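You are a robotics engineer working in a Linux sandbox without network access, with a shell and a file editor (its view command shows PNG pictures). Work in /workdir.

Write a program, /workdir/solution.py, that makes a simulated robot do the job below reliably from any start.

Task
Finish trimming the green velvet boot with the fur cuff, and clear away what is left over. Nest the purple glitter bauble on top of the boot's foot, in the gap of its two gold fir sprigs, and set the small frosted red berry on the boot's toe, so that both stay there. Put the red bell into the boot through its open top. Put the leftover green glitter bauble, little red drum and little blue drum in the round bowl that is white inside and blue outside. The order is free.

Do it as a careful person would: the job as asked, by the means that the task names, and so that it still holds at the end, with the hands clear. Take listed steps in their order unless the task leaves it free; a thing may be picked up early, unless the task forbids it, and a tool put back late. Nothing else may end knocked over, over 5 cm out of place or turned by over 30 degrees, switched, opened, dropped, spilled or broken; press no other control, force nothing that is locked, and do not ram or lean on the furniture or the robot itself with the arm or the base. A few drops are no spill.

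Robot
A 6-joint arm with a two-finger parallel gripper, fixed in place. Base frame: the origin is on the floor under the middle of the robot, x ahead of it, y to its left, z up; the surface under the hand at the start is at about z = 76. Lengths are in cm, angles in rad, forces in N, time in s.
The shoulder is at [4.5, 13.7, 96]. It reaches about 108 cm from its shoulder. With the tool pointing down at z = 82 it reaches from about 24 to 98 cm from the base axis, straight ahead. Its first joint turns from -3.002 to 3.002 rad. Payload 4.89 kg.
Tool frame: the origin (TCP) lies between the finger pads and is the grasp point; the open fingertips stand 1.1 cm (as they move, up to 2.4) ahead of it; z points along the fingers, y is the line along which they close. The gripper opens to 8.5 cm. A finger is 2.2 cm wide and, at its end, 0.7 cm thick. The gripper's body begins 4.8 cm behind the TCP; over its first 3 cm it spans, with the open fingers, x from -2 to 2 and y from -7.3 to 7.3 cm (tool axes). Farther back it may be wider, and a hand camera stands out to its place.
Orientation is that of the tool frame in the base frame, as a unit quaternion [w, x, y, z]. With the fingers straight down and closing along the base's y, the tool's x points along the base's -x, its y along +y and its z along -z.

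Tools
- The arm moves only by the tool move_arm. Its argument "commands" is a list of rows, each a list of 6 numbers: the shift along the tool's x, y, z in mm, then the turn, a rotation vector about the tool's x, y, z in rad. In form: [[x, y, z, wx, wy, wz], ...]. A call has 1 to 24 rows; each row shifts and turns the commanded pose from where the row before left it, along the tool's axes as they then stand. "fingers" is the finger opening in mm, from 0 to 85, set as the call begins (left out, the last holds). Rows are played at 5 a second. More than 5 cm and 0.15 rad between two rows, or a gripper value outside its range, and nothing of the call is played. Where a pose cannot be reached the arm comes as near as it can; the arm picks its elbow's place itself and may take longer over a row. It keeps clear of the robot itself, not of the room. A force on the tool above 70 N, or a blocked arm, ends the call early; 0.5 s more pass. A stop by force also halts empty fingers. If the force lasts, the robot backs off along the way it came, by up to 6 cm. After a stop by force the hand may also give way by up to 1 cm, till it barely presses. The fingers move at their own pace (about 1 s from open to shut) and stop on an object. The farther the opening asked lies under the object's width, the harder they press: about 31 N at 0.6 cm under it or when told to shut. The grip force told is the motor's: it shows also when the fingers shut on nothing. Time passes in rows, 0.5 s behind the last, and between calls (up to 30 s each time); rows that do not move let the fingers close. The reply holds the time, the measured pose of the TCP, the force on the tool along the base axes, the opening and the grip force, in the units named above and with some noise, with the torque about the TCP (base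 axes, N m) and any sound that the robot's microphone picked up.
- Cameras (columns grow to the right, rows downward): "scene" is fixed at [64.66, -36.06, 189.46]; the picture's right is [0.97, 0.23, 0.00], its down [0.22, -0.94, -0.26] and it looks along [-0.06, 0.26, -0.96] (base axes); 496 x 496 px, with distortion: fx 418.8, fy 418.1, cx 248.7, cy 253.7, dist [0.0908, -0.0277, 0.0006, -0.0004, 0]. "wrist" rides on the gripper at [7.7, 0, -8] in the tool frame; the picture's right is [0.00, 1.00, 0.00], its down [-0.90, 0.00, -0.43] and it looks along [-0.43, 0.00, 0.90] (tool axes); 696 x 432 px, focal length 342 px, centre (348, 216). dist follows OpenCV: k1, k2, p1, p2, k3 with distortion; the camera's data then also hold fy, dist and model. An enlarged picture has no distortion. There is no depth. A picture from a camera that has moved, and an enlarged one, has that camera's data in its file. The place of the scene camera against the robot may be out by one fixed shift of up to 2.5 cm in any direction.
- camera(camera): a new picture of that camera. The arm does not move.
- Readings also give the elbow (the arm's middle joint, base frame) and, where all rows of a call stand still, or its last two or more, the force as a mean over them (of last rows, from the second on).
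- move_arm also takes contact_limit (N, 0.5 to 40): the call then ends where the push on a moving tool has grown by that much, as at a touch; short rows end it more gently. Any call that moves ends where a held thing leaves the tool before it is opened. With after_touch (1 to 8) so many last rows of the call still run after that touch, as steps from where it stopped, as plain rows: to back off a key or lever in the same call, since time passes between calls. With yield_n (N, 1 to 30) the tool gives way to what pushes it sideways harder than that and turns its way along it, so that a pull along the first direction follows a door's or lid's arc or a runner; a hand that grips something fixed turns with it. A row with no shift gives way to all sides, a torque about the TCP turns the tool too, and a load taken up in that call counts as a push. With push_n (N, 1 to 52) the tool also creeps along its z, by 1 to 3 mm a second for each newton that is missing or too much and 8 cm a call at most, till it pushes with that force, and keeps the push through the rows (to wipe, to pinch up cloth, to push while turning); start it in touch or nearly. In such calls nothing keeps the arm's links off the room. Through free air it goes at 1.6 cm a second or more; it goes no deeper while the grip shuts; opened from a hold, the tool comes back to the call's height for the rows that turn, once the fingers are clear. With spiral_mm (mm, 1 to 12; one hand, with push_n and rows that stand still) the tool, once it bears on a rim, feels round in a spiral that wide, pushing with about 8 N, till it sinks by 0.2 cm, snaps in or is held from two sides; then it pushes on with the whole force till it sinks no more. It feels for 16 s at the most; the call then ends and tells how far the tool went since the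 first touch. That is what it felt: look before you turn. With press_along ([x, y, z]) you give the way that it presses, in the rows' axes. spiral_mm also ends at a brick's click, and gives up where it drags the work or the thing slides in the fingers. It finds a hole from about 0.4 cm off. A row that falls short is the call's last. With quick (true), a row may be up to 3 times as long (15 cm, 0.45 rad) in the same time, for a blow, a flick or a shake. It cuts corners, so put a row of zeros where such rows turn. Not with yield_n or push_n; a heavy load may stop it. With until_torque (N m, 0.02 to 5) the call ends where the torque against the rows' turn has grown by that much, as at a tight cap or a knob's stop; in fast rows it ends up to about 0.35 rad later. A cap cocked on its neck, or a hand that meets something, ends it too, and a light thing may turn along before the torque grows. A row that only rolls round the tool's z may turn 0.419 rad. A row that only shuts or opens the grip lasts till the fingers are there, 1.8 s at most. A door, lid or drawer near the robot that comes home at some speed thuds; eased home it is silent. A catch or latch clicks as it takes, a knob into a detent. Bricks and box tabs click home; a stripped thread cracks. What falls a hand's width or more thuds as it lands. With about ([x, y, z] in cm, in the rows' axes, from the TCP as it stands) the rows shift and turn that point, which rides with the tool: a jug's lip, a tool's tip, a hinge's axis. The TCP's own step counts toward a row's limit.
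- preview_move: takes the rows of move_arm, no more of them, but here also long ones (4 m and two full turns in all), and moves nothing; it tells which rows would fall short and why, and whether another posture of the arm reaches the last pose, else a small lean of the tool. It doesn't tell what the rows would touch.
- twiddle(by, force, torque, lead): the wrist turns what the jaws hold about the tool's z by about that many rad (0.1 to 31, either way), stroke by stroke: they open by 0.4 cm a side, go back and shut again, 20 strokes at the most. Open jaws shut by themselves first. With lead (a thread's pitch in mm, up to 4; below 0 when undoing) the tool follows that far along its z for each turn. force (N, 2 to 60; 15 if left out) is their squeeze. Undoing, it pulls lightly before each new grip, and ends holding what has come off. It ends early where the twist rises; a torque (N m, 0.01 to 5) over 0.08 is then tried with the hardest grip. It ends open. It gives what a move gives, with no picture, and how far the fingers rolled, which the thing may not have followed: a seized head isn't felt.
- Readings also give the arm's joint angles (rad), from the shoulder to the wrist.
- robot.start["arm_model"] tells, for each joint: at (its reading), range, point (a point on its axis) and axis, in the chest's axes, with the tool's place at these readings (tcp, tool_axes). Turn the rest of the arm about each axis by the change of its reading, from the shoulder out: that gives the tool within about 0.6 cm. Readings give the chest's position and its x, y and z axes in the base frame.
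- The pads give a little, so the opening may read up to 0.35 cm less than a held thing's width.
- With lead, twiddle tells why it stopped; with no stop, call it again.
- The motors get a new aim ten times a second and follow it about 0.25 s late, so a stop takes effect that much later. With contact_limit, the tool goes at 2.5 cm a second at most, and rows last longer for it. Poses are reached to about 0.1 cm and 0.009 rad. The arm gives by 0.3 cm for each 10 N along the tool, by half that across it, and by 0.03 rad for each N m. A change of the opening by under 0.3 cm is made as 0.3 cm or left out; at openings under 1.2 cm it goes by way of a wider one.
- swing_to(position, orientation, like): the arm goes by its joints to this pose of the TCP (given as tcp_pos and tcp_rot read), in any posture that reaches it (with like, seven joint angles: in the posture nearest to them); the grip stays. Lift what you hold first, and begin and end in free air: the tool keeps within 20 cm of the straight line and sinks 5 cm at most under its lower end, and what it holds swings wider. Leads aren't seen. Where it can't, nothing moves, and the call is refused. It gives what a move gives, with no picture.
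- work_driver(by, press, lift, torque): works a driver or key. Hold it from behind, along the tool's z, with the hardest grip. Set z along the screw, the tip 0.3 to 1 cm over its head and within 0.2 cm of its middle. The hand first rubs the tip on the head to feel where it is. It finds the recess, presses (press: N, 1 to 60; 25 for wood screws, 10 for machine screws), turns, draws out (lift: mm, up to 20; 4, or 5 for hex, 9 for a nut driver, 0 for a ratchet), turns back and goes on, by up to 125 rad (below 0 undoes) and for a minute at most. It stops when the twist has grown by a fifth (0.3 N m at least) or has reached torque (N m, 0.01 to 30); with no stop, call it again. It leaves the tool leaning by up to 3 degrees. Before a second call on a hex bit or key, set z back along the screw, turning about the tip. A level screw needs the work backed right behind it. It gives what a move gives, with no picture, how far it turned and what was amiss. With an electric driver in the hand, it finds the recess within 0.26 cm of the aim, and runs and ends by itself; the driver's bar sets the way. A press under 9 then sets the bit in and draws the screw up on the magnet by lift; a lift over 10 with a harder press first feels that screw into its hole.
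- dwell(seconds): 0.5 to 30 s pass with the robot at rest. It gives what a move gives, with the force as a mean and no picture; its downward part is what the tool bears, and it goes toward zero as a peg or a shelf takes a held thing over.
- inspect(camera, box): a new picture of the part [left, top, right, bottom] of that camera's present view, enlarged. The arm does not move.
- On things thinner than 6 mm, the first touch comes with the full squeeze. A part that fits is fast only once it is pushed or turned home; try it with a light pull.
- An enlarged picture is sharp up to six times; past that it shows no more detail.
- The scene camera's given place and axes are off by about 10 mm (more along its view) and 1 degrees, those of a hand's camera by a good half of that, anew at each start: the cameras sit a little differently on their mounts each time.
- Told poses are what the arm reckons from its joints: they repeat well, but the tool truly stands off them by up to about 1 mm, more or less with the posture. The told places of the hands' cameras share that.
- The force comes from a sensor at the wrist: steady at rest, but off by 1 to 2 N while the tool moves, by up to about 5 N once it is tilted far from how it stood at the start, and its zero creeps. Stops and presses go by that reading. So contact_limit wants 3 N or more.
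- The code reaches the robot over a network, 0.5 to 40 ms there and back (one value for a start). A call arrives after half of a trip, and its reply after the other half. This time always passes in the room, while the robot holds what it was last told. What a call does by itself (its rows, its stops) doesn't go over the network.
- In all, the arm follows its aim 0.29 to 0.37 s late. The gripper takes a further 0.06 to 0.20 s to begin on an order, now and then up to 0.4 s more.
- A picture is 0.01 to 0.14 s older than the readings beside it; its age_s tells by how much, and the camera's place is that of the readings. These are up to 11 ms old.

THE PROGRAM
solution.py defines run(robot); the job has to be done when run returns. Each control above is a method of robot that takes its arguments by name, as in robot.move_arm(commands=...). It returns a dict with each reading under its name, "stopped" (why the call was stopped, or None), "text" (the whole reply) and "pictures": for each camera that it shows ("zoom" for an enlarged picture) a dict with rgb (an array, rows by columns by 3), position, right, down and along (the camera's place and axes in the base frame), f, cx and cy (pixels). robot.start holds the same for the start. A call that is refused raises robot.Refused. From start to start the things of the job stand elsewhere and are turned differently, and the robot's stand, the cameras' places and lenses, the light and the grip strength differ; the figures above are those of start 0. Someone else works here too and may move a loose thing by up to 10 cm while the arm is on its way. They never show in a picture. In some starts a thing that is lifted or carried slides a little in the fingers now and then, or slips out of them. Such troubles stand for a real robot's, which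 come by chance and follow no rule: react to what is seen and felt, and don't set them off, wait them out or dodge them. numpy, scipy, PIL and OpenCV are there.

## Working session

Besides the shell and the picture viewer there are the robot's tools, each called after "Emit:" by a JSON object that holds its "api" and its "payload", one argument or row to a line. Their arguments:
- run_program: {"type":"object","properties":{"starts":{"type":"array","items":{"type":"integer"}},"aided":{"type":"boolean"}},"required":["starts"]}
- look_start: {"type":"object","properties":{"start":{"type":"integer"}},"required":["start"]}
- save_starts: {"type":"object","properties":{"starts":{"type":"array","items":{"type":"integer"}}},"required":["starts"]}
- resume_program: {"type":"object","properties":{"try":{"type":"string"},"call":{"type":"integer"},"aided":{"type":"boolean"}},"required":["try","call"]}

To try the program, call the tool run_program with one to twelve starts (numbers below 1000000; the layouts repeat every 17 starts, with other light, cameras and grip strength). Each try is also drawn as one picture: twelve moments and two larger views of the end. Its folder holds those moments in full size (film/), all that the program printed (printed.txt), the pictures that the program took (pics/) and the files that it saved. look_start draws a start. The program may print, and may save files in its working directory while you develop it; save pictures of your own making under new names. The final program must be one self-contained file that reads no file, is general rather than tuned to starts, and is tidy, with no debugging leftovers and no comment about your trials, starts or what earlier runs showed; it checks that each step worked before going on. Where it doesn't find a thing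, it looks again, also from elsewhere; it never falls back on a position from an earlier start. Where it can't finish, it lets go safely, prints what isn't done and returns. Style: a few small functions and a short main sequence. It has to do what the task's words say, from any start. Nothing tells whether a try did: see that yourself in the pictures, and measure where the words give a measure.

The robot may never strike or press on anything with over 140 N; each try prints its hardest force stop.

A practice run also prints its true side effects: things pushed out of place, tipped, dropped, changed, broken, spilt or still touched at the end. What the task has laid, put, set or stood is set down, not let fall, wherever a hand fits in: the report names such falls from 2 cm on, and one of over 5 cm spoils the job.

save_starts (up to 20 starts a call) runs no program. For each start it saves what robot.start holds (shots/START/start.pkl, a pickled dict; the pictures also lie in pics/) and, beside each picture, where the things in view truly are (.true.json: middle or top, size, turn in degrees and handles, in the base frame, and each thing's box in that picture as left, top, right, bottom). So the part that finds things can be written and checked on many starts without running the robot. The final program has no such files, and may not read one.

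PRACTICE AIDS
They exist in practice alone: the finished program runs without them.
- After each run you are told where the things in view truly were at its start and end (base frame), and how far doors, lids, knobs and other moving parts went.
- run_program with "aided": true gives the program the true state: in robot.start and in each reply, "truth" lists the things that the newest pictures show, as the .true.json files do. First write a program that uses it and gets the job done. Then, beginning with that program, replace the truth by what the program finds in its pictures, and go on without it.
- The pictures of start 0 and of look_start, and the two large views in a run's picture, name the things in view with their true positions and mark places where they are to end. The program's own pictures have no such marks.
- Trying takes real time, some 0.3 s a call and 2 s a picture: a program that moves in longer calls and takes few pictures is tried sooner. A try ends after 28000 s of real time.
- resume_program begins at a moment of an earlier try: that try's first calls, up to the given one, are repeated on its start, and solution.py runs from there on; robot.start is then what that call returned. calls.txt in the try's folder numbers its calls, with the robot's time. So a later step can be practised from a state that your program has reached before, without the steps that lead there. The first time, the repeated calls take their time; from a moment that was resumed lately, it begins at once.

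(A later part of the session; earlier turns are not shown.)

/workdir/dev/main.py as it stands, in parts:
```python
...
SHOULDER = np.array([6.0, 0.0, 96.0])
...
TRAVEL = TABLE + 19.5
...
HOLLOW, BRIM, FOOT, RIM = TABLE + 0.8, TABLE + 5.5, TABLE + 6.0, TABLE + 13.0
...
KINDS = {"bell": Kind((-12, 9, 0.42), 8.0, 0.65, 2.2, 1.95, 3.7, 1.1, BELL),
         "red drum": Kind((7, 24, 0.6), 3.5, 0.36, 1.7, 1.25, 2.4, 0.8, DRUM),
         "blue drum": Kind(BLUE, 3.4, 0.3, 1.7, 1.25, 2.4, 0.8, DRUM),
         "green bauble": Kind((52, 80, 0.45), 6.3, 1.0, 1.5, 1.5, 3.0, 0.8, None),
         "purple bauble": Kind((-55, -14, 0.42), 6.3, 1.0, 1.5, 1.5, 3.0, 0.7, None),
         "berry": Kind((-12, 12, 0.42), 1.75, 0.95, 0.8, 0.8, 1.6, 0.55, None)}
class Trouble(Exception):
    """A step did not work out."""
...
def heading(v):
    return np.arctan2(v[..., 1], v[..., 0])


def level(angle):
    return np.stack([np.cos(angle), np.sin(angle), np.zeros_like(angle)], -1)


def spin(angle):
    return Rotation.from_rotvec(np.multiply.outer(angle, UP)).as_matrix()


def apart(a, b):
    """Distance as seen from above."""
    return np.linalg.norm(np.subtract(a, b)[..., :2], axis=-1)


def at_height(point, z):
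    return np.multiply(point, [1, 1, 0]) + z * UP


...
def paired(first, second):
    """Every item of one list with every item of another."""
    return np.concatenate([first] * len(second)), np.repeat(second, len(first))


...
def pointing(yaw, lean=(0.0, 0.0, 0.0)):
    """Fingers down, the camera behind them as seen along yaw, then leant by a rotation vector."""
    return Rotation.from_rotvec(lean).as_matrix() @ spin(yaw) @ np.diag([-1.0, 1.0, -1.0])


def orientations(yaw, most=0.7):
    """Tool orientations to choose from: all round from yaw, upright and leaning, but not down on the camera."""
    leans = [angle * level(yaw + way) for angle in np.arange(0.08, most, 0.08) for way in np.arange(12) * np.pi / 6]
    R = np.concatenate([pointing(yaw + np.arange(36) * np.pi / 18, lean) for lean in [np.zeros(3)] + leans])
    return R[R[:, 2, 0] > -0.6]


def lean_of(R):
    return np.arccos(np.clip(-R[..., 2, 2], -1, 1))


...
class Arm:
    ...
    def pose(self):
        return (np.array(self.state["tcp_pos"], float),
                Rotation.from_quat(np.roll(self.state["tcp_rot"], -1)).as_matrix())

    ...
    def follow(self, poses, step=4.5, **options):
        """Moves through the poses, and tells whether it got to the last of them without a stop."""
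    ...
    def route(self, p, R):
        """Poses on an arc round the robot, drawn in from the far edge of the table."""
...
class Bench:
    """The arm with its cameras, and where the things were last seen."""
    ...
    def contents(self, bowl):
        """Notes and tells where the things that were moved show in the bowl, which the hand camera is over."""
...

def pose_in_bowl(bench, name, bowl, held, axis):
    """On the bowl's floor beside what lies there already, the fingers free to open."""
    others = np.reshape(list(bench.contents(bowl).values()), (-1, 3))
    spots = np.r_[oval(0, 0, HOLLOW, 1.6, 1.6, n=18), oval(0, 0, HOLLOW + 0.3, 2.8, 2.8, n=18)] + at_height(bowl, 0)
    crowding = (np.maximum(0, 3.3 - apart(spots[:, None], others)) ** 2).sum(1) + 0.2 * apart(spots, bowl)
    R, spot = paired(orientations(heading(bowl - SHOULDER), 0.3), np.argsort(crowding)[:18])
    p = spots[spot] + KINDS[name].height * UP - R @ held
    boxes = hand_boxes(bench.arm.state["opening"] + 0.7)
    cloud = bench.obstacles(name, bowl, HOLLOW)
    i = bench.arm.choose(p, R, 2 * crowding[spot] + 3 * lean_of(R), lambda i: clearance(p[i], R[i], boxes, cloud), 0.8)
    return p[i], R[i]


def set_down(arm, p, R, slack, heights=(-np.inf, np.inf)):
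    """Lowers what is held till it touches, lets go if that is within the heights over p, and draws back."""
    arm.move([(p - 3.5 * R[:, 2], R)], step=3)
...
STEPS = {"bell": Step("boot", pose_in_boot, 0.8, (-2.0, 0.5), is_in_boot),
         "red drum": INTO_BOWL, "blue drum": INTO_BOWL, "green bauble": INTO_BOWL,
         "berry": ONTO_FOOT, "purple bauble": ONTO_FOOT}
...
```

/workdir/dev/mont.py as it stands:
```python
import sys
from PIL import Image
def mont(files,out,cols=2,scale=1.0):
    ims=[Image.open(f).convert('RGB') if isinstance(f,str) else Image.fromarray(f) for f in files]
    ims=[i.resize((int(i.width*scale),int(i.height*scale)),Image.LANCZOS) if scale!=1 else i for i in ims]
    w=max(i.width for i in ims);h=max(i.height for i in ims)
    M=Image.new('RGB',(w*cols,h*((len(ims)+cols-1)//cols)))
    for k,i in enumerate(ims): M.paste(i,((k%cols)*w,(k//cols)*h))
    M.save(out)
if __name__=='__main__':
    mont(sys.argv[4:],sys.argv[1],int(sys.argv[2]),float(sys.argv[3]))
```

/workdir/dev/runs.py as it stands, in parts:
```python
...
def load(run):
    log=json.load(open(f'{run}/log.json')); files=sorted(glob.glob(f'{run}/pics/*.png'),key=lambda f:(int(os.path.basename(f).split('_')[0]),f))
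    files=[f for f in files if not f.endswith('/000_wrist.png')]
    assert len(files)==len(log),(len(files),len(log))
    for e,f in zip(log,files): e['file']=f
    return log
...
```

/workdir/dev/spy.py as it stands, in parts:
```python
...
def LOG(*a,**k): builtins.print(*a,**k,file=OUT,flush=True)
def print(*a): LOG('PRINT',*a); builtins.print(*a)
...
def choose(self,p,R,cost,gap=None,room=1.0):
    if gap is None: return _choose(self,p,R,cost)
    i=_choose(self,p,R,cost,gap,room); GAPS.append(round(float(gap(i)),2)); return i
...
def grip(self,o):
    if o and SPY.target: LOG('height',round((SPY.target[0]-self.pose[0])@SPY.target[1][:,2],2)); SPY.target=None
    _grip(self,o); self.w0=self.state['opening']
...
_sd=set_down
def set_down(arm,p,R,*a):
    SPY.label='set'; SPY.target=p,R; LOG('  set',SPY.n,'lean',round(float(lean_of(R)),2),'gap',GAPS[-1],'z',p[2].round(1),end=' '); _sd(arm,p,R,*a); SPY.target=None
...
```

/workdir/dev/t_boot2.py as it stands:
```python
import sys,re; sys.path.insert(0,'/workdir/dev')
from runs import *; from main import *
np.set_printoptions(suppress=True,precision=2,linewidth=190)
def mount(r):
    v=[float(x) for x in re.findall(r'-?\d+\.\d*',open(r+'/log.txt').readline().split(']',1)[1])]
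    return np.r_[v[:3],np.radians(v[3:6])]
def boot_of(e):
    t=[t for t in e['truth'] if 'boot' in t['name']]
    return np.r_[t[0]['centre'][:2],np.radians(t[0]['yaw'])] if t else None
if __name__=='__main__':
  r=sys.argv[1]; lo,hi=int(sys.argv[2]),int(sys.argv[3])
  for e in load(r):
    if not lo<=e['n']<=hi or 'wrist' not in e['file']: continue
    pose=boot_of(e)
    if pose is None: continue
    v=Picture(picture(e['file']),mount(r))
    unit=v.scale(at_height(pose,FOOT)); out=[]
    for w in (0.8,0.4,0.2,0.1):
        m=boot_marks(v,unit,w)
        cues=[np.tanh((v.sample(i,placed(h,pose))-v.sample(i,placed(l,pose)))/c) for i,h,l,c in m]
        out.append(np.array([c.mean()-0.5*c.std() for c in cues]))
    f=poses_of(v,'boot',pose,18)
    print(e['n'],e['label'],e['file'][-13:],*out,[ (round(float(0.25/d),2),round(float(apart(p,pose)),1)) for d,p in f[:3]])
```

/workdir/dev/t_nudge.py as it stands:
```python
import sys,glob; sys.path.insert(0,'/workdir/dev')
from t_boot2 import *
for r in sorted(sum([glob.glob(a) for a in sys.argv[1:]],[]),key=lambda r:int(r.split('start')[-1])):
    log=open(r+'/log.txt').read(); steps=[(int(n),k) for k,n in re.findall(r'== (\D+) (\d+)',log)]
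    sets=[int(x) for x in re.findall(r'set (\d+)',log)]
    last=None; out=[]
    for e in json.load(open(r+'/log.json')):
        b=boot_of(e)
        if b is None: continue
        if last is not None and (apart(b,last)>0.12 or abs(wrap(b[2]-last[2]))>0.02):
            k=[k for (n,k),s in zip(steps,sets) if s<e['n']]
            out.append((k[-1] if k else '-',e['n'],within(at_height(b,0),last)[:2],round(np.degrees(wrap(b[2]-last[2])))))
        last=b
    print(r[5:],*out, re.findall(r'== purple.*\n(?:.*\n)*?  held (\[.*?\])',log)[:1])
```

View /tmp/m.png

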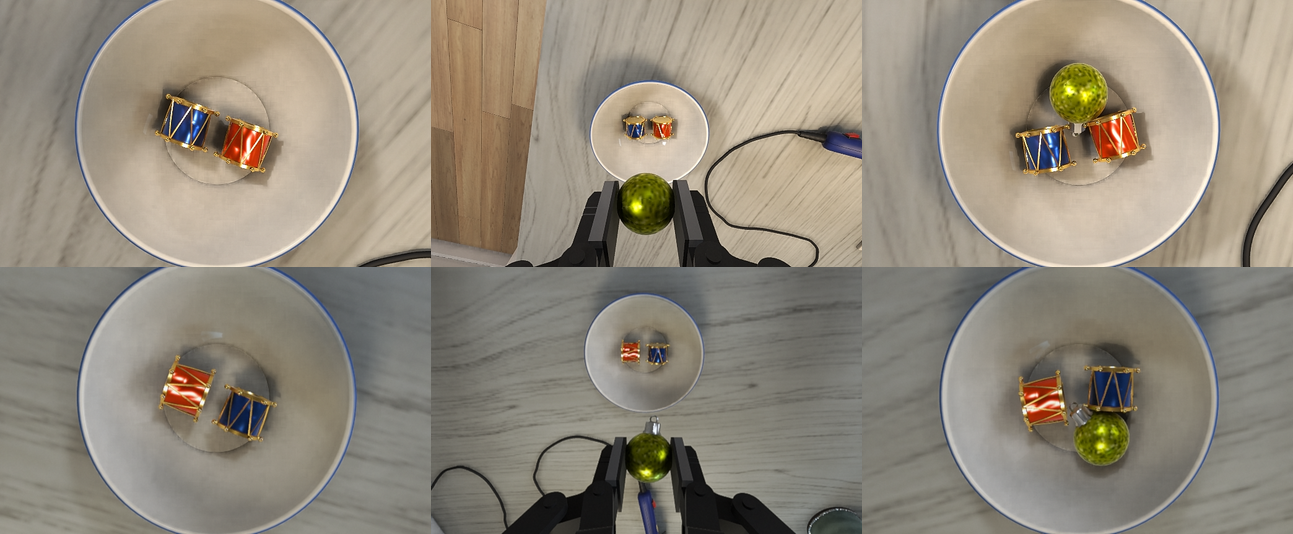

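```bash
cd /workdir && python3 - <<'E'
s=open('dev/main.py').read()
a=s.index('def pose_in_bowl'); b=s.index('def set_down')
s=s[:a]+'''def pose_in_bowl(bench, name, bowl, held, axis):
    """The drums rim to rim and the bauble before them, its cap outward; further round where that spot is taken."""
    spot = {"red drum": (-0.6, -1.5, 0), "blue drum": (-0.6, 1.5, 0), "green bauble": (2.3, 0, 0)}[name]
    kind, yaw = KINDS[name], heading(bowl - SHOULDER) + np.pi / 2
    R, turn = paired(orientations(yaw, 0.3), np.arange(-5, 7) * np.pi / 6)
    middle, way = at_height(bowl, HOLLOW + kind.height) + spin(yaw + turn) @ spot, level(yaw + turn)
    others = np.reshape(list(bench.contents(bowl).values()), (-1, 3))
    crowding = (np.maximum(0, 3.1 - apart(middle[:, None], others)) ** 2).sum(1)
    aligned = abs((R[..., 1] * way).sum(1)) if kind.shape else (R @ axis * way).sum(1)
    p = middle - R @ held
    i = bench.arm.choose(p, R, 2 * crowding + 0.2 * abs(turn) + 3 * lean_of(R) - 4 * aligned)
    return p[i], R[i]


'''+s[b:]
open('dev/main.py','w').write(s)
E
cat dev/main.py dev/spy.py > solution.py && python3 -c "import ast;ast.parse(open('solution.py').read())" && echo ok; python3 -c "
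for n in (4004,8008,1001,2002,3003,5005,6006,7007): print(n,n%17)"
```

```text
ok
4004 9
8008 1
1001 15
2002 13
3003 11
5005 7
6006 5
7007 3
```

Emit:
{"api": "run_program", "payload": {
  "starts": [4004,8008,12345,23456,34567,45678],
  "aided": true
}}

```text
start 4004: the program ran to its end; ended at 299 s after 229 calls; force stops 0; side effects: none; picture: runs/017_start4004/film.png
truly, at the start (base frame, cm): glitter bauble middle [31.1, 9.6, 77.5], turned 68.0 degrees; gap between the sprigs top [88.5, -11.2, 82.0], turned -105.0 degrees; frosted craft berry middle [63.9, -3.8, 76.8], turned -150.0 degrees; boot toe top [87.2, -13.9, 82.0], turned -105.0 degrees; bell ornament middle [89.9, -38.5, 77.7], turned 125.0 degrees; velvet boot ornament middle [89.4, -7.2, 82.6], turned -105.0 degrees; drum ornament middle [60.1, 25.9, 77.3], turned 16.0 degrees; cereal bowl middle [41.2, -42.3, 78.7], turned 92.0 degrees; drum ornament middle [67.8, -9.7, 77.3], turned -178.0 degrees; glitter bauble middle [39.7, 13.0, 77.5], turned -3.0 degrees
truly, at the end (base frame, cm): glitter bauble middle [89.1, -11.6, 83.5], turned 47.0 degrees; gap between the sprigs top [88.6, -11.2, 82.0], turned -105.0 degrees; frosted craft berry middle [86.9, -14.7, 82.8], turned -115.0 degrees; boot toe top [87.3, -13.9, 82.0], turned -105.0 degrees; bell ornament middle [92.7, -3.2, 78.2], turned 173.0 degrees; velvet boot ornament middle [89.5, -7.2, 82.6], turned -105.0 degrees; drum ornament middle [41.6, -43.9, 78.1], turned 43.0 degrees; cereal bowl middle [41.1, -42.4, 78.7], turned 93.0 degrees; drum ornament middle [39.6, -41.6, 78.1], turned -140.0 degrees; glitter bauble middle [42.8, -40.7, 78.5], turned 50.0 degrees; gold fir sprig middle [92.2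, -10.9, 83.6], turned -105.0 degrees; gold fir sprig middle [84.1, -10.7, 83.4], turned -105.0 degrees; wooden star middle [76.5, -20.4, 76.5], turned -158.0 degrees; glue gun stand middle [76.9, -34.3, 76.7], turned to -0.0 degrees (shut 55.0, open 0.0); hot glue stick middle [69.7, -35.7, 83.4], turned 11.0 degrees; glue gun middle [70.8, -35.5, 80.0], turned 11.0 degrees
truly, parts that move: glue gun trigger turns from 0 (shut) to 20 (open) degrees: -0 at the start, -0 to -0 on the way, -0 at the end; glue gun stand turns from 55 (shut) to 0 (open) degrees: -0 at the start, -0 to -0 on the way, -0 at the end; glue gun switch turns from -12 (shut) to 12 (open) degrees: 12 at the start, 12 to 12 on the way, 12 at the end; fill light switch turns from -12 (shut) to 12 (open) degrees: 12 at the start, 12 to 12 on the way, 12 at the end; glue gun feed collar slides from 0 (shut) to 4 (open) mm: -0 at the start, -0 to -0 on the way, -0 at the end
Done: the boot is trimmed and the leftovers are in the bowl.

start 8008: the program ran to its end; ended at 289 s after 240 calls; force stops 0; side effects: none; picture: runs/017_start8008/film.png
truly, at the start (base frame, cm): glitter bauble middle [50.5, -2.3, 77.5], turned 92.0 degrees; gap between the sprigs top [80.0, -36.0, 82.0], turned 167.0 degrees; frosted craft berry middle [41.7, -45.3, 76.8], turned -56.0 degrees; boot toe top [77.2, -34.8, 82.0], turned 167.0 degrees; bell ornament middle [67.1, -75.7, 77.7], turned -145.0 degrees; velvet boot ornament middle [84.0, -36.7, 82.6], turned 167.0 degrees; drum ornament middle [74.5, -15.5, 77.3], turned -54.0 degrees; cereal bowl middle [27.6, -34.9, 78.7], turned -136.0 degrees; drum ornament middle [68.2, -12.0, 77.3], turned 167.0 degrees; glitter bauble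 middle [46.1, -13.9, 77.5], turned -179.0 degrees
truly, at the end (base frame, cm): glitter bauble middle [79.5, -36.6, 83.5], turned -41.0 degrees; gap between the sprigs top [80.0, -36.0, 82.0], turned 167.0 degrees; frosted craft berry middle [76.3, -35.0, 82.8], turned -173.0 degrees; boot toe top [77.2, -34.8, 82.0], turned 167.0 degrees; bell ornament middle [88.8, -35.9, 78.2], turned -93.0 degrees; velvet boot ornament middle [84.0, -36.7, 82.6], turned 167.0 degrees; drum ornament middle [27.5, -36.5, 78.1], turned 131.0 degrees; cereal bowl middle [27.6, -34.9, 78.7], turned -137.0 degrees; drum ornament middle [26.2, -33.9, 78.1], turned 26.0 degrees; glitter bauble middle [29.8, -33.9, 78.5], turned 19.0 degrees; gold fir sprig middle [80.5, -39.6, 83.6], turned 167.0 degrees; gold fir sprig middle [80.4, -31.5, 83.4], turned 167.0 degrees; wooden star middle [64.5, -50.8, 76.5], turned 157.0 degrees; wooden star middle [58.6, -50.6, 76.5], turned 145.0 degrees; fill light switch middle [95.6, -64.6, 78.8], turned to 12.0 degrees (shut -12.0, open 12.0); glue gun middle [49.7, -57.4, 80.0], turned -34.0 degrees
truly, parts that move: glue gun trigger turns from 0 (shut) to 20 (open) degrees: -0 at the start, -0 to -0 on the way, -0 at the end; glue gun switch turns from -12 (shut) to 12 (open) degrees: 12 at the start, 12 to 12 on the way, 12 at the end; fill light switch turns from -12 (shut) to 12 (open) degrees: 12 at the start, 12 to 12 on the way, 12 at the end; glue gun stand turns from 55 (shut) to 0 (open) degrees: -0 at the start, -0 to -0 on the way, -0 at the end; drums drawer slides from 0 (shut) to 115 (open) mm: 0 at the start, 0 to 0 on the way, 0 at the end
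Done: the boot is trimmed and the leftovers are in the bowl.

start 12345: the program ran to its end; ended at 275 s after 231 calls; force stops 0; side effects: none; picture: runs/017_start12345/film.png
truly, at the start (base frame, cm): glitter bauble middle [44.6, 4.4, 77.5], turned -30.0 degrees; gap between the sprigs top [90.0, 9.3, 82.0], turned 75.0 degrees; frosted craft berry middle [74.5, -6.5, 76.8], turned -143.0 degrees; boot toe top [91.3, 12.0, 82.0], turned 75.0 degrees; bell ornament middle [100.1, -28.7, 77.7], turned -20.0 degrees; velvet boot ornament middle [89.1, 5.3, 82.6], turned 75.0 degrees; drum ornament middle [71.5, 8.3, 77.3], turned 74.0 degrees; cereal bowl middle [44.2, -43.8, 78.7], turned 1.0 degrees; drum ornament middle [55.8, 4.4, 77.3], turned -90.0 degrees; glitter bauble middle [44.4, -3.3, 77.5], turned 109.0 degrees; gold fir sprig middle [86.4, 9.0, 83.6], turned 75.0 degrees
truly, at the end (base frame, cm): glitter bauble middle [89.4, 9.7, 83.5], turned -136.0 degrees; gap between the sprigs top [89.9, 9.3, 82.0], turned 75.0 degrees; frosted craft berry middle [91.4, 13.0, 82.8], turned 86.0 degrees; boot toe top [91.3, 12.0, 82.0], turned 75.0 degrees; bell ornament middle [89.7, -0.3, 77.4], turned -173.0 degrees; velvet boot ornament middle [89.0, 5.3, 82.6], turned 75.0 degrees; drum ornament middle [44.5, -45.5, 78.1], turned 46.0 degrees; cereal bowl middle [44.1, -43.8, 78.7], turned 1.0 degrees; drum ornament middle [42.5, -43.1, 78.1], turned -144.0 degrees; glitter bauble middle [45.6, -42.5, 78.5], turned 41.0 degrees; gold fir sprig middle [94.4, 8.7, 83.4], turned 75.0 degrees; gold fir sprig middle [86.3, 9.0, 83.6], turned 75.0 degrees; fill light switch middle [108.3, -8.1, 78.8], turned to 12.0 degrees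 (shut -12.0, open 12.0); drums drawer middle [102.7, 36.1, 86.8], slid to 0.0 (shut 0.0, open 11.5); baubles drawer middle [102.7, 36.1, 79.2], slid to 0.0 (shut 0.0, open 11.5); velvet offcut middle [76.1, 31.8, 76.1], its own corners [[74.6, 21.8, 76.1], [85.7, 31.6, 76.1], [77.6, 41.4, 76.1], [66.5, 31.6, 76.2]], 100% lying open
truly, parts that move: glue gun stand turns from 55 (shut) to 0 (open) degrees: -0 at the start, -0 to -0 on the way, -0 at the end; glue gun switch turns from -12 (shut) to 12 (open) degrees: 12 at the start, 12 to 12 on the way, 12 at the end; fill light switch turns from -12 (shut) to 12 (open) degrees: 12 at the start, 12 to 12 on the way, 12 at the end; drums drawer slides from 0 (shut) to 115 (open) mm: 0 at the start, 0 to 0 on the way, 0 at the end; baubles drawer slides from 0 (shut) to 115 (open) mm: 0 at the start, 0 to 0 on the way, 0 at the end; glue gun trigger turns from 0 (shut) to 20 (open) degrees: -0 at the start, -0 to -0 on the way, -0 at the end
Done: the boot is trimmed and the leftovers are in the bowl.

start 23456: the program ran to its end; ended at 321 s after 237 calls; force stops 0; side effects: none; picture: runs/017_start23456/film.png
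truly, at the start (base frame, cm): glitter bauble middle [15.6, -51.9, 77.5], turned 0.0 degrees; gap between the sprigs top [72.4, -72.5, 82.0], turned 71.0 degrees; frosted craft berry middle [51.3, -69.8, 76.8], turned -70.0 degrees; boot toe top [73.9, -69.9, 82.0], turned 71.0 degrees; bell ornament middle [35.9, -55.1, 77.7], turned 16.0 degrees; velvet boot ornament middle [71.3, -76.5, 82.6], turned 71.0 degrees; drum ornament middle [51.9, -31.5, 77.3], turned 27.0 degrees; cereal bowl middle [2.7, -54.4, 78.7], turned 41.0 degrees; drum ornament middle [59.9, -43.3, 77.3], turned -103.0 degrees; glitter bauble middle [42.1, -28.2, 77.5], turned 41.0 degrees
truly, at the end (base frame, cm): glitter bauble middle [72.1, -71.9, 83.5], turned -134.0 degrees; gap between the sprigs top [72.4, -72.6, 82.0], turned 71.0 degrees; frosted craft berry middle [74.0, -68.9, 82.7], turned 102.0 degrees; boot toe top [73.9, -70.0, 82.0], turned 71.0 degrees; bell ornament middle [68.6, -82.3, 77.4], turned 36.0 degrees; velvet boot ornament middle [71.3, -76.5, 82.6], turned 71.0 degrees; drum ornament middle [1.6, -55.9, 78.1], turned 2.0 degrees; cereal bowl middle [2.5, -54.3, 78.7], turned 41.0 degrees; drum ornament middle [2.3, -52.6, 78.1], turned 141.0 degrees; glitter bauble middle [4.4, -54.5, 78.4], turned -4.0 degrees; gold fir sprig middle [68.8, -72.7, 83.6], turned 71.0 degrees; gold fir sprig middle [76.9, -73.4, 83.4], turned 71.0 degrees; wooden star middle [43.2, -72.0, 76.5], turned 157.0 degrees; wooden star middle [37.4, -71.9, 76.5], turned 145.0 degrees; hot glue stick middle [27.6, -78.0, 83.4], turned -34.0 degrees; glue gun middle [28.5, -78.7, 80.0], turned -34.0 degrees
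truly, parts that move: glue gun trigger turns from 0 (shut) to 20 (open) degrees: -0 at the start, -0 to -0 on the way, -0 at the end; glue gun switch turns from -12 (shut) to 12 (open) degrees: 12 at the start, 12 to 12 on the way, 12 at the end; baubles drawer slides from 0 (shut) to 115 (open) mm: 0 at the start, 0 to 0 on the way, 0 at the end; fill light switch turns from -12 (shut) to 12 (open) degrees: 12 at the start, 12 to 12 on the way, 12 at the end
Done: the boot is trimmed and the leftovers are in the bowl.

start 34567: the program ran to its end; ended at 282 s after 229 calls; force stops 0; side effects: none; picture: runs/017_start34567/film.png
truly, at the start (base frame, cm): glitter bauble middle [44.3, -8.2, 77.5], turned -154.0 degrees; gap between the sprigs top [86.3, -4.1, 82.0], turned -160.0 degrees; frosted craft berry middle [67.4, -11.3, 76.8], turned -2.0 degrees; boot toe top [83.4, -4.5, 82.0], turned -160.0 degrees; bell ornament middle [95.0, -27.8, 77.7], turned 96.0 degrees; velvet boot ornament middle [90.1, -2.5, 82.6], turned -160.0 degrees; drum ornament middle [52.9, 2.3, 77.3], turned -11.0 degrees; cereal bowl middle [41.5, -36.9, 78.7], turned -43.0 degrees; drum ornament middle [71.2, 16.0, 77.3], turned -49.0 degrees; glitter bauble middle [50.7, 26.8, 77.5], turned -33.0 degrees; lamp shade middle [72.0, -40.2, 139.5], turned to 0.0 degrees (shut 0.0, open 40.0); hot glue stick middle [69.7, -30.7, 83.4], turned 11.0 degrees
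truly, at the end (base frame, cm): glitter bauble middle [86.2, -4.6, 83.5], turned 2.0 degrees; gap between the sprigs top [86.3, -4.1, 82.0], turned -160.0 degrees; frosted craft berry middle [82.5, -5.1, 82.8], turned -141.0 degrees; boot toe top [83.4, -4.5, 82.0], turned -160.0 degrees; bell ornament middle [96.2, 1.0, 77.3], turned -137.0 degrees; velvet boot ornament middle [90.1, -2.5, 82.6], turned -160.0 degrees; drum ornament middle [42.0, -38.7, 78.1], turned 50.0 degrees; cereal bowl middle [41.5, -37.0, 78.7], turned -42.0 degrees; drum ornament middle [39.8, -36.5, 78.1], turned -140.0 degrees; glitter bauble middle [43.1, -35.4, 78.5], turned 52.0 degrees; gold fir sprig middle [88.7, -6.8, 83.6], turned -160.0 degrees; gold fir sprig middle [84.2, 0.0, 83.4], turned -160.0 degrees; wooden star middle [76.5, -15.4, 76.5], turned -158.0 degrees; fill light switch middle [108.3, -3.1, 78.8], turned to 12.0 degrees (shut -12.0, open 12.0); wooden star middle [72.2, -19.4, 76.5], turned -170.0 degrees; glue gun feed collar middle [72.1, -30.2, 82.2], slid to -0.0 (shut 0.0, open 0.4)
truly, parts that move: lamp shade turns from 0 (shut) to 40 (open) degrees: 0 at the start, 0 to 0 on the way, 0 at the end; glue gun switch turns from -12 (shut) to 12 (open) degrees: 12 at the start, 12 to 12 on the way, 12 at the end; glue gun trigger turns from 0 (shut) to 20 (open) degrees: -0 at the start, -0 to -0 on the way, -0 at the end; glue gun stand turns from 55 (shut) to 0 (open) degrees: -0 at the start, -0 to -0 on the way, -0 at the end; fill light switch turns from -12 (shut) to 12 (open) degrees: 12 at the start, 12 to 12 on the way, 12 at the end; glue gun feed collar slides from 0 (shut) to 4 (open) mm: -0 at the start, -0 to -0 on the way, -0 at the end;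 drums drawer slides from 0 (shut) to 115 (open) mm: 0 at the start, 0 to 0 on the way, 0 at the end; baubles drawer slides from 0 (shut) to 115 (open) mm: 0 at the start, 0 to 0 on the way, 0 at the end
Done: the boot is trimmed and the leftovers are in the bowl.

start 45678: the program ran to its end; ended at 270 s after 227 calls; force stops 0; side effects: none; picture: runs/017_start45678/film.png
truly, at the start (base frame, cm): glitter bauble middle [34.9, -12.2, 77.5], turned -165.0 degrees; gap between the sprigs top [94.5, 12.3, 82.0], turned 179.0 degrees; frosted craft berry middle [57.3, -34.4, 76.8], turned 27.0 degrees; boot toe top [91.6, 13.0, 82.0], turned 179.0 degrees; bell ornament middle [62.7, -25.5, 77.7], turned 2.0 degrees; velvet boot ornament middle [98.6, 12.5, 82.6], turned 179.0 degrees; drum ornament middle [82.1, 8.4, 77.3], turned 76.0 degrees; cereal bowl middle [41.3, -23.7, 78.7], turned 175.0 degrees; drum ornament middle [68.8, -4.1, 77.3], turned -141.0 degrees; glitter bauble middle [30.2, 16.7, 77.5], turned -146.0 degrees; hot glue stick middle [69.7, -35.7, 83.4], turned 11.0 degrees; wooden star middle [72.2, -24.4, 76.5], turned -170.0 degrees; glue gun switch middle [65.6, -35.1, 78.2], turned to 12.0 degrees (shut -12.0, open 12.0); wooden star middle [76.5, -20.4, 76.5], turned -158.0 degrees; glue gun middle [70.8, -35.5, 80.0], turned 11.0 degrees; glue gun trigger middle [71.4, -35.4, 78.8], turned to -0.0 degrees (shut 0.0, open 20.0)
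truly, at the end (base frame, cm): glitter bauble middle [94.2, 11.9, 83.5], turned -32.0 degrees; gap between the sprigs top [94.6, 12.4, 82.0], turned 179.0 degrees; frosted craft berry middle [90.7, 13.3, 82.8], turned 171.0 degrees; boot toe top [91.6, 13.0, 82.0], turned 179.0 degrees; bell ornament middle [104.9, 13.1, 78.9], turned -130.0 degrees; velvet boot ornament middle [98.7, 12.5, 82.6], turned 179.0 degrees; drum ornament middle [42.2, -25.3, 78.1], turned 63.0 degrees; cereal bowl middle [41.3, -23.7, 78.7], turned 175.0 degrees; drum ornament middle [39.6, -23.7, 78.1], turned -127.0 degrees; glitter bauble middle [42.2, -21.9, 78.5], turned 56.0 degrees; gold fir sprig middle [95.8, 8.9, 83.6], turned 179.0 degrees; gold fir sprig middle [94.0, 16.9, 83.4], turned 179.0 degrees; fill light switch middle [108.3, -8.1, 78.8], turned to 12.0 degrees (shut -12.0, open 12.0); drums drawer middle [102.7, 36.1, 86.8], slid to 0.0 (shut 0.0, open 11.5); baubles drawer middle [102.7, 36.1, 79.2], slid to 0.0 (shut 0.0, open 11.5); velvet offcut middle [76.1, 31.8, 76.1], its own corners [[74.6, 21.7, 76.1], [85.7, 31.6, 76.1], [77.7, 41.4, 76.1], [66.5, 31.6, 76.2]], 100% lying open
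truly, parts that move: glue gun switch turns from -12 (shut) to 12 (open) degrees: 12 at the start, 12 to 12 on the way, 12 at the end; glue gun trigger turns from 0 (shut) to 20 (open) degrees: -0 at the start, -0 to -0 on the way, -0 at the end; glue gun feed collar slides from 0 (shut) to 4 (open) mm: -0 at the start, -0 to -0 on the way, -0 at the end; glue gun stand turns from 55 (shut) to 0 (open) degrees: -0 at the start, -0 to -0 on the way, -0 at the end; fill light switch turns from -12 (shut) to 12 (open) degrees: 12 at the start, 12 to 12 on the way, 12 at the end; drums drawer slides from 0 (shut) to 115 (open) mm: 0 at the start, 0 to 0 on the way, 0 at the end; baubles drawer slides from 0 (shut) to 115 (open) mm: 0 at the start, 0 to 0 on the way, 0 at the end; berries drawer slides from 0 (shut) to 115 (open) mm: 0 at the start, 0 to 0 on the way, 0 at the end
Done: the boot is trimmed and the leftovers are in the bowl.
```

```bash
cd /workdir && for d in runs/017_*; do echo $d $(grep -o 'height [-0-9.]*' $d/log.txt | cut -d' ' -f2) '|' $(grep -c recheck $d/log.txt) $(grep END $d/log.txt | cut -c1-130); done;  python3 dev/t_nudge.py 'runs/017_*'; grep -h "in hand" runs/017_*/log.txt; cat runs/016_start3003/log.txt | tail -12
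```

```text
runs/017_start12345 -1.04 0.02 0.13 1.17 0.03 -0.06 | 0 END [('glitter baub', [4.4, 0.8, 83.5]), ('frosted craf', [8.1, -0.3, 82.8]), ('bell ornamen', [-5.2, -2.1, 77.4]), ('gold fir spr
runs/017_start23456 -0.97 0.03 -0.03 1.74 -0.03 -0.05 | 0 END [('glitter baub', [4.6, 0.7, 83.5]), ('frosted craf', [8.1, -0.1, 82.7]), ('bell ornamen', [-6.4, 0.7, 77.4]), ('gold fir spr'
runs/017_start34567 -1.03 0.07 0.02 0.32 0.03 0.02 | 0 END [('glitter baub', [4.4, 0.6, 83.5]), ('frosted craf', [8.0, -0.2, 82.8]), ('bell ornamen', [-6.9, -1.2, 77.3]), ('gold fir spr
runs/017_start4004 -1.0 0.01 -0.03 0.15 0.0 0.01 | 0 END [('glitter baub', [4.4, 0.8, 83.5]), ('frosted craf', [7.9, -0.6, 82.8]), ('bell ornamen', [-4.7, 2.1, 78.2]), ('gold fir spr'
runs/017_start45678 -1.04 0.0 0.0 1.26 -0.06 -0.11 | 0 END [('glitter baub', [4.5, 0.7, 83.5]), ('frosted craf', [8.0, -0.7, 82.8]), ('bell ornamen', [-6.2, -0.7, 78.9]), ('gold fir spr
runs/017_start8008 -1.12 0.56 0.02 0.29 -0.26 -0.02 | 0 END [('glitter baub', [4.4, 0.9, 83.5]), ('frosted craf', [7.9, 0.1, 82.8]), ('bell ornamen', [-4.5, -1.9, 78.2]), ('gold fir spr'
017_start4004 ['[0.  0.  1.7]']
017_start8008 ['[0.  0.  1.7]']
017_start12345 ['[0.  0.  1.7]']
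017_start23456 ['[0.  0.  1.7]']
017_start34567 ['[0.  0.  1.7]']
017_start45678 ['[0.  0.  1.7]']
  in hand [-0.06  0.    1.71] [-0.14 -0.02  1.74]
  in hand [-0.3   0.    1.75] [-0.24  0.03  1.83]
  in hand [-0.08 -0.    1.69] [-0.04 -0.02  1.71]
  in hand [-0.11  0.    1.72] [-0.05 -0.    1.66]
  in hand [-0.02 -0.    1.78] [-0.06 -0.    1.81]
  in hand [-0.02  0.    1.78] [0.02 0.07 1.77]
== berry 151 177.6
  held [0.   0.   1.85] w 1.58 1.58 25.0 lean 0.0 gap 3.48
  set 175 lean 0.0 gap 1.41 z 84.6 height -0.25
  done berry True [ 7.48 -0.58] 185
== purple bauble 185 214.6
  held [0.  0.  1.7] w 2.95 2.95 24.5 lean 0.01 gap 3.85
  in hand [0.14 0.   0.59] None
  set 204 lean 0.0 gap 0.3 z 84.5 height -0.05
  done purple bauble True [4.58 0.68] 214
  done berry True [ 7.46 -0.62] 233
  done purple bauble True [4.57 0.68] 237
PRINT Done: the boot is trimmed and the leftovers are in the bowl.
```

```bash
cd /workdir && cat > dev/t_moves.py <<'E'
import sys,glob,json,numpy as np
for r in sorted(sum([glob.glob(a) for a in sys.argv[1:]],[])):
    try: L=json.load(open(r+'/log.json'))
    except Exception: continue
    seen={}; out=[]
    for e in L:
        for t in e.get('truth') or []:
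            if 'centre' not in t: continue
            c=np.array(t['centre']); n=t['name']
            lim=83.0 if 'boot' in n else 78.8 if 'bowl' in n else 77.8
            if c[2]>lim: continue
            S=seen.setdefault(n,[])
            if all(np.linalg.norm(c-s)>1.0 for s in S):
                S.append(c)
                if len(S)>(2 if n in('glitter bauble','drum ornament') else 1): out.append((n,e['n'],c.round(1).tolist()))
    out=[o for o in out if 'bell' not in o[0] or o[1]<35]
    print(r[5:],out)
E
python3 dev/t_moves.py 'runs/0*' | cut -c1-250; a=runs/017_start23456/pics; ls $a | grep zoom.png | tr '\n' ' '
```

```text
005_start0 [('bell ornament', 34, [78.2, -9.4, 77.4])]
005_start13 []
008_start13 []
009_start1 []
009_start2 []
009_start3 []
009_start5 []
009_start6 []
009_start7 []
009_start8 []
009_start9 []
010_start17 []
010_start21 []
010_start27 []
010_start28 []
010_start29 []
010_start31 []
010_start32 []
010_start33 []
010_start35 []
010_start36 []
010_start37 []
010_start39 []
011_start0 [('drum ornament', 59, [62.3, 17.5, 77.3])]
011_start4 []
012_start0 []
012_start1 []
012_start3 []
013_start0 []
013_start1 []
013_start2 []
013_start3 []
013_start5 []
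013_start6 []
014_start10 []
014_start11 []
014_start12 []
014_start13 []
014_start14 []
014_start15 []
014_start16 []
014_start7 []
014_start8 []
014_start9 []
015_start37 []
015_start44 []
015_start46 []
015_start51 []
015_start55 []
015_start59 []
017_start12345 []
017_start23456 []
017_start34567 []
017_start4004 []
017_start45678 []
017_start8008 []
001_zoom.png 002_zoom.png 003_zoom.png 004_zoom.png 005_zoom.png 006_zoom.png 007_zoom.png 008_zoom.png 009_zoom.png 031_zoom.png 032_zoom.png 066_zoom.png 071_zoom.png 072_zoom.png 087_zoom.png 104_zoom.png 108_zoom.png 109_zoom.png 124_zoom.png 142_zoom.png 147_zoom.png 148_zoom.png 162_zoom.png 176_zoom.png 180_zoom.png 181_zoom.png 212_zoom.png 216_zoom.png 217_zoom.png 246_zoom.png 252_zoom.png 257_zoom.png 262_zoom.png 266_zoom.png 270_zoom.png 
```

```bash
cd /workdir && sed -i 's/"red drum": (-0.6, -1.5, 0), "blue drum": (-0.6, 1.5, 0), "green bauble": (2.3, 0, 0)/"red drum": (-0.8, -1.5, 0), "blue drum": (-0.8, 1.5, 0), "green bauble": (2.0, 0, 0)/' dev/main.py && a=runs/017_start23456/pics; b=runs/017_start12345/pics; ls $b | grep zoom.png | tr '\n' ' '; python3 dev/mont.py /tmp/m.png 3 0.62 $a/124_zoom.png $a/162_zoom.png $a/176_zoom.png; cat runs/011_start0/log.txt | head -20 | cut -c1-200
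```

```text
001_zoom.png 002_zoom.png 003_zoom.png 004_zoom.png 005_zoom.png 006_zoom.png 007_zoom.png 008_zoom.png 009_zoom.png 033_zoom.png 034_zoom.png 065_zoom.png 069_zoom.png 070_zoom.png 071_zoom.png 072_zoom.png 088_zoom.png 104_zoom.png 109_zoom.png 110_zoom.png 124_zoom.png 140_zoom.png 144_zoom.png 145_zoom.png 159_zoom.png 174_zoom.png 178_zoom.png 179_zoom.png 205_zoom.png 210_zoom.png 211_zoom.png 238_zoom.png 244_zoom.png 249_zoom.png 254_zoom.png 260_zoom.png 264_zoom.png survey [] [0.37 0.47 0.9 ] [ 0.26  0.06 -0.19]
== bell 23 25.1
PRINT bell: the grip missed
  set 34 lean 0.56 gap 9.0 z 78.9
  STOP 37 stopped in row 7: the force on the tool changed by as much as was asked; the commanded pose now lies on the ro [100.73, -33.39, 78.92] [-0.8, -0.8, 1.9] 3.6
== bell 41 54.8
  held [ 0.   -0.    2.03] w 2.0 30.9 lean 0.57 gap 9.0
  STOP 55 stopped in row 4: the held thing left the tool; the commanded pose is now the measured one [90.67, -15.4, 96.66] [-0.8, -1.4, 1.3] 0.0
  TEXT 55 heard: thud
PRINT bell: stopped in row 4: the held thing left the tool; the commanded pose is now the measured one
  done bell False  67
== bell 67 84.5
  find bell [65.15 22.32 77.7 ] err 0.41 0 calls 67 83
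PRINT bell: the grip missed
  set 90 lean 0.0 gap 0.65 z 78.9
  STOP 93 stopped in row 7: the force on the tool changed by as much as was asked; the commanded pose now lies on the ro [64.23, 22.2, 78.88] [0.9, 0.2, 1.1] 3.88
== bell 97 115.5
  held [0.  0.  1.7] w 2.44 30.5 lean 0.0 gap 0.44
  set 115 lean 0.0 gap 0.94 z 88.4
== red drum 128 155.8
```

View /tmp/m.png

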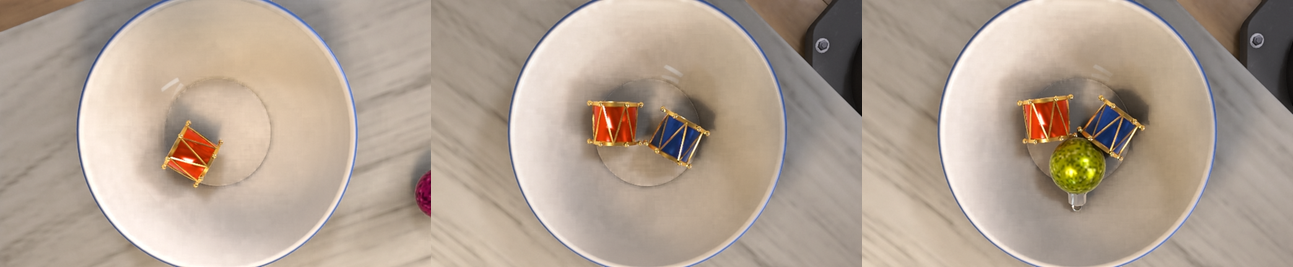

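```bash
cd /workdir && sed -i 's/np.maximum(0, 3.1 - apart(middle/np.maximum(0, 2.7 - apart(middle/' dev/main.py && cat > dev/inject.py <<'E'

# ======== dev only: own faults, to try the recovery code
RNG=np.random.default_rng()
DROP=set(RNG.choice(list(KINDS),3,replace=False)); LOG('inject drops',DROP)
_put=put
def put(bench,name,held,axis):
    if name in DROP:
        DROP.discard(name); arm=bench.arm; goal=at_height(bench.places[STEPS[name].goal],TRAVEL)
        p,R=arm.pose; poses=arm.route(goal,pointing(heading(goal-SHOULDER)))
        k=max(1,int(len(poses)*RNG.uniform(0,0.8))); arm.follow(poses[:k]); arm.grip(arm.state['opening']+1.5); arm.grip(0)
        LOG('  DROPPED at',arm.pose[0]); raise Trouble('injected drop')
    return _put(bench,name,held,axis)
_survey2=Bench.survey
def survey2(self):
    _survey2(self)
    for k in self.places:
        if k in KINDS: self.places[k]=self.places[k]+10*level(RNG.uniform(0,7))
Bench.survey=survey2
E
cat dev/main.py dev/spy.py dev/inject.py > solution.py && python3 -c "import ast;ast.parse(open('solution.py').read())" && echo ok
```

```text
ok
```

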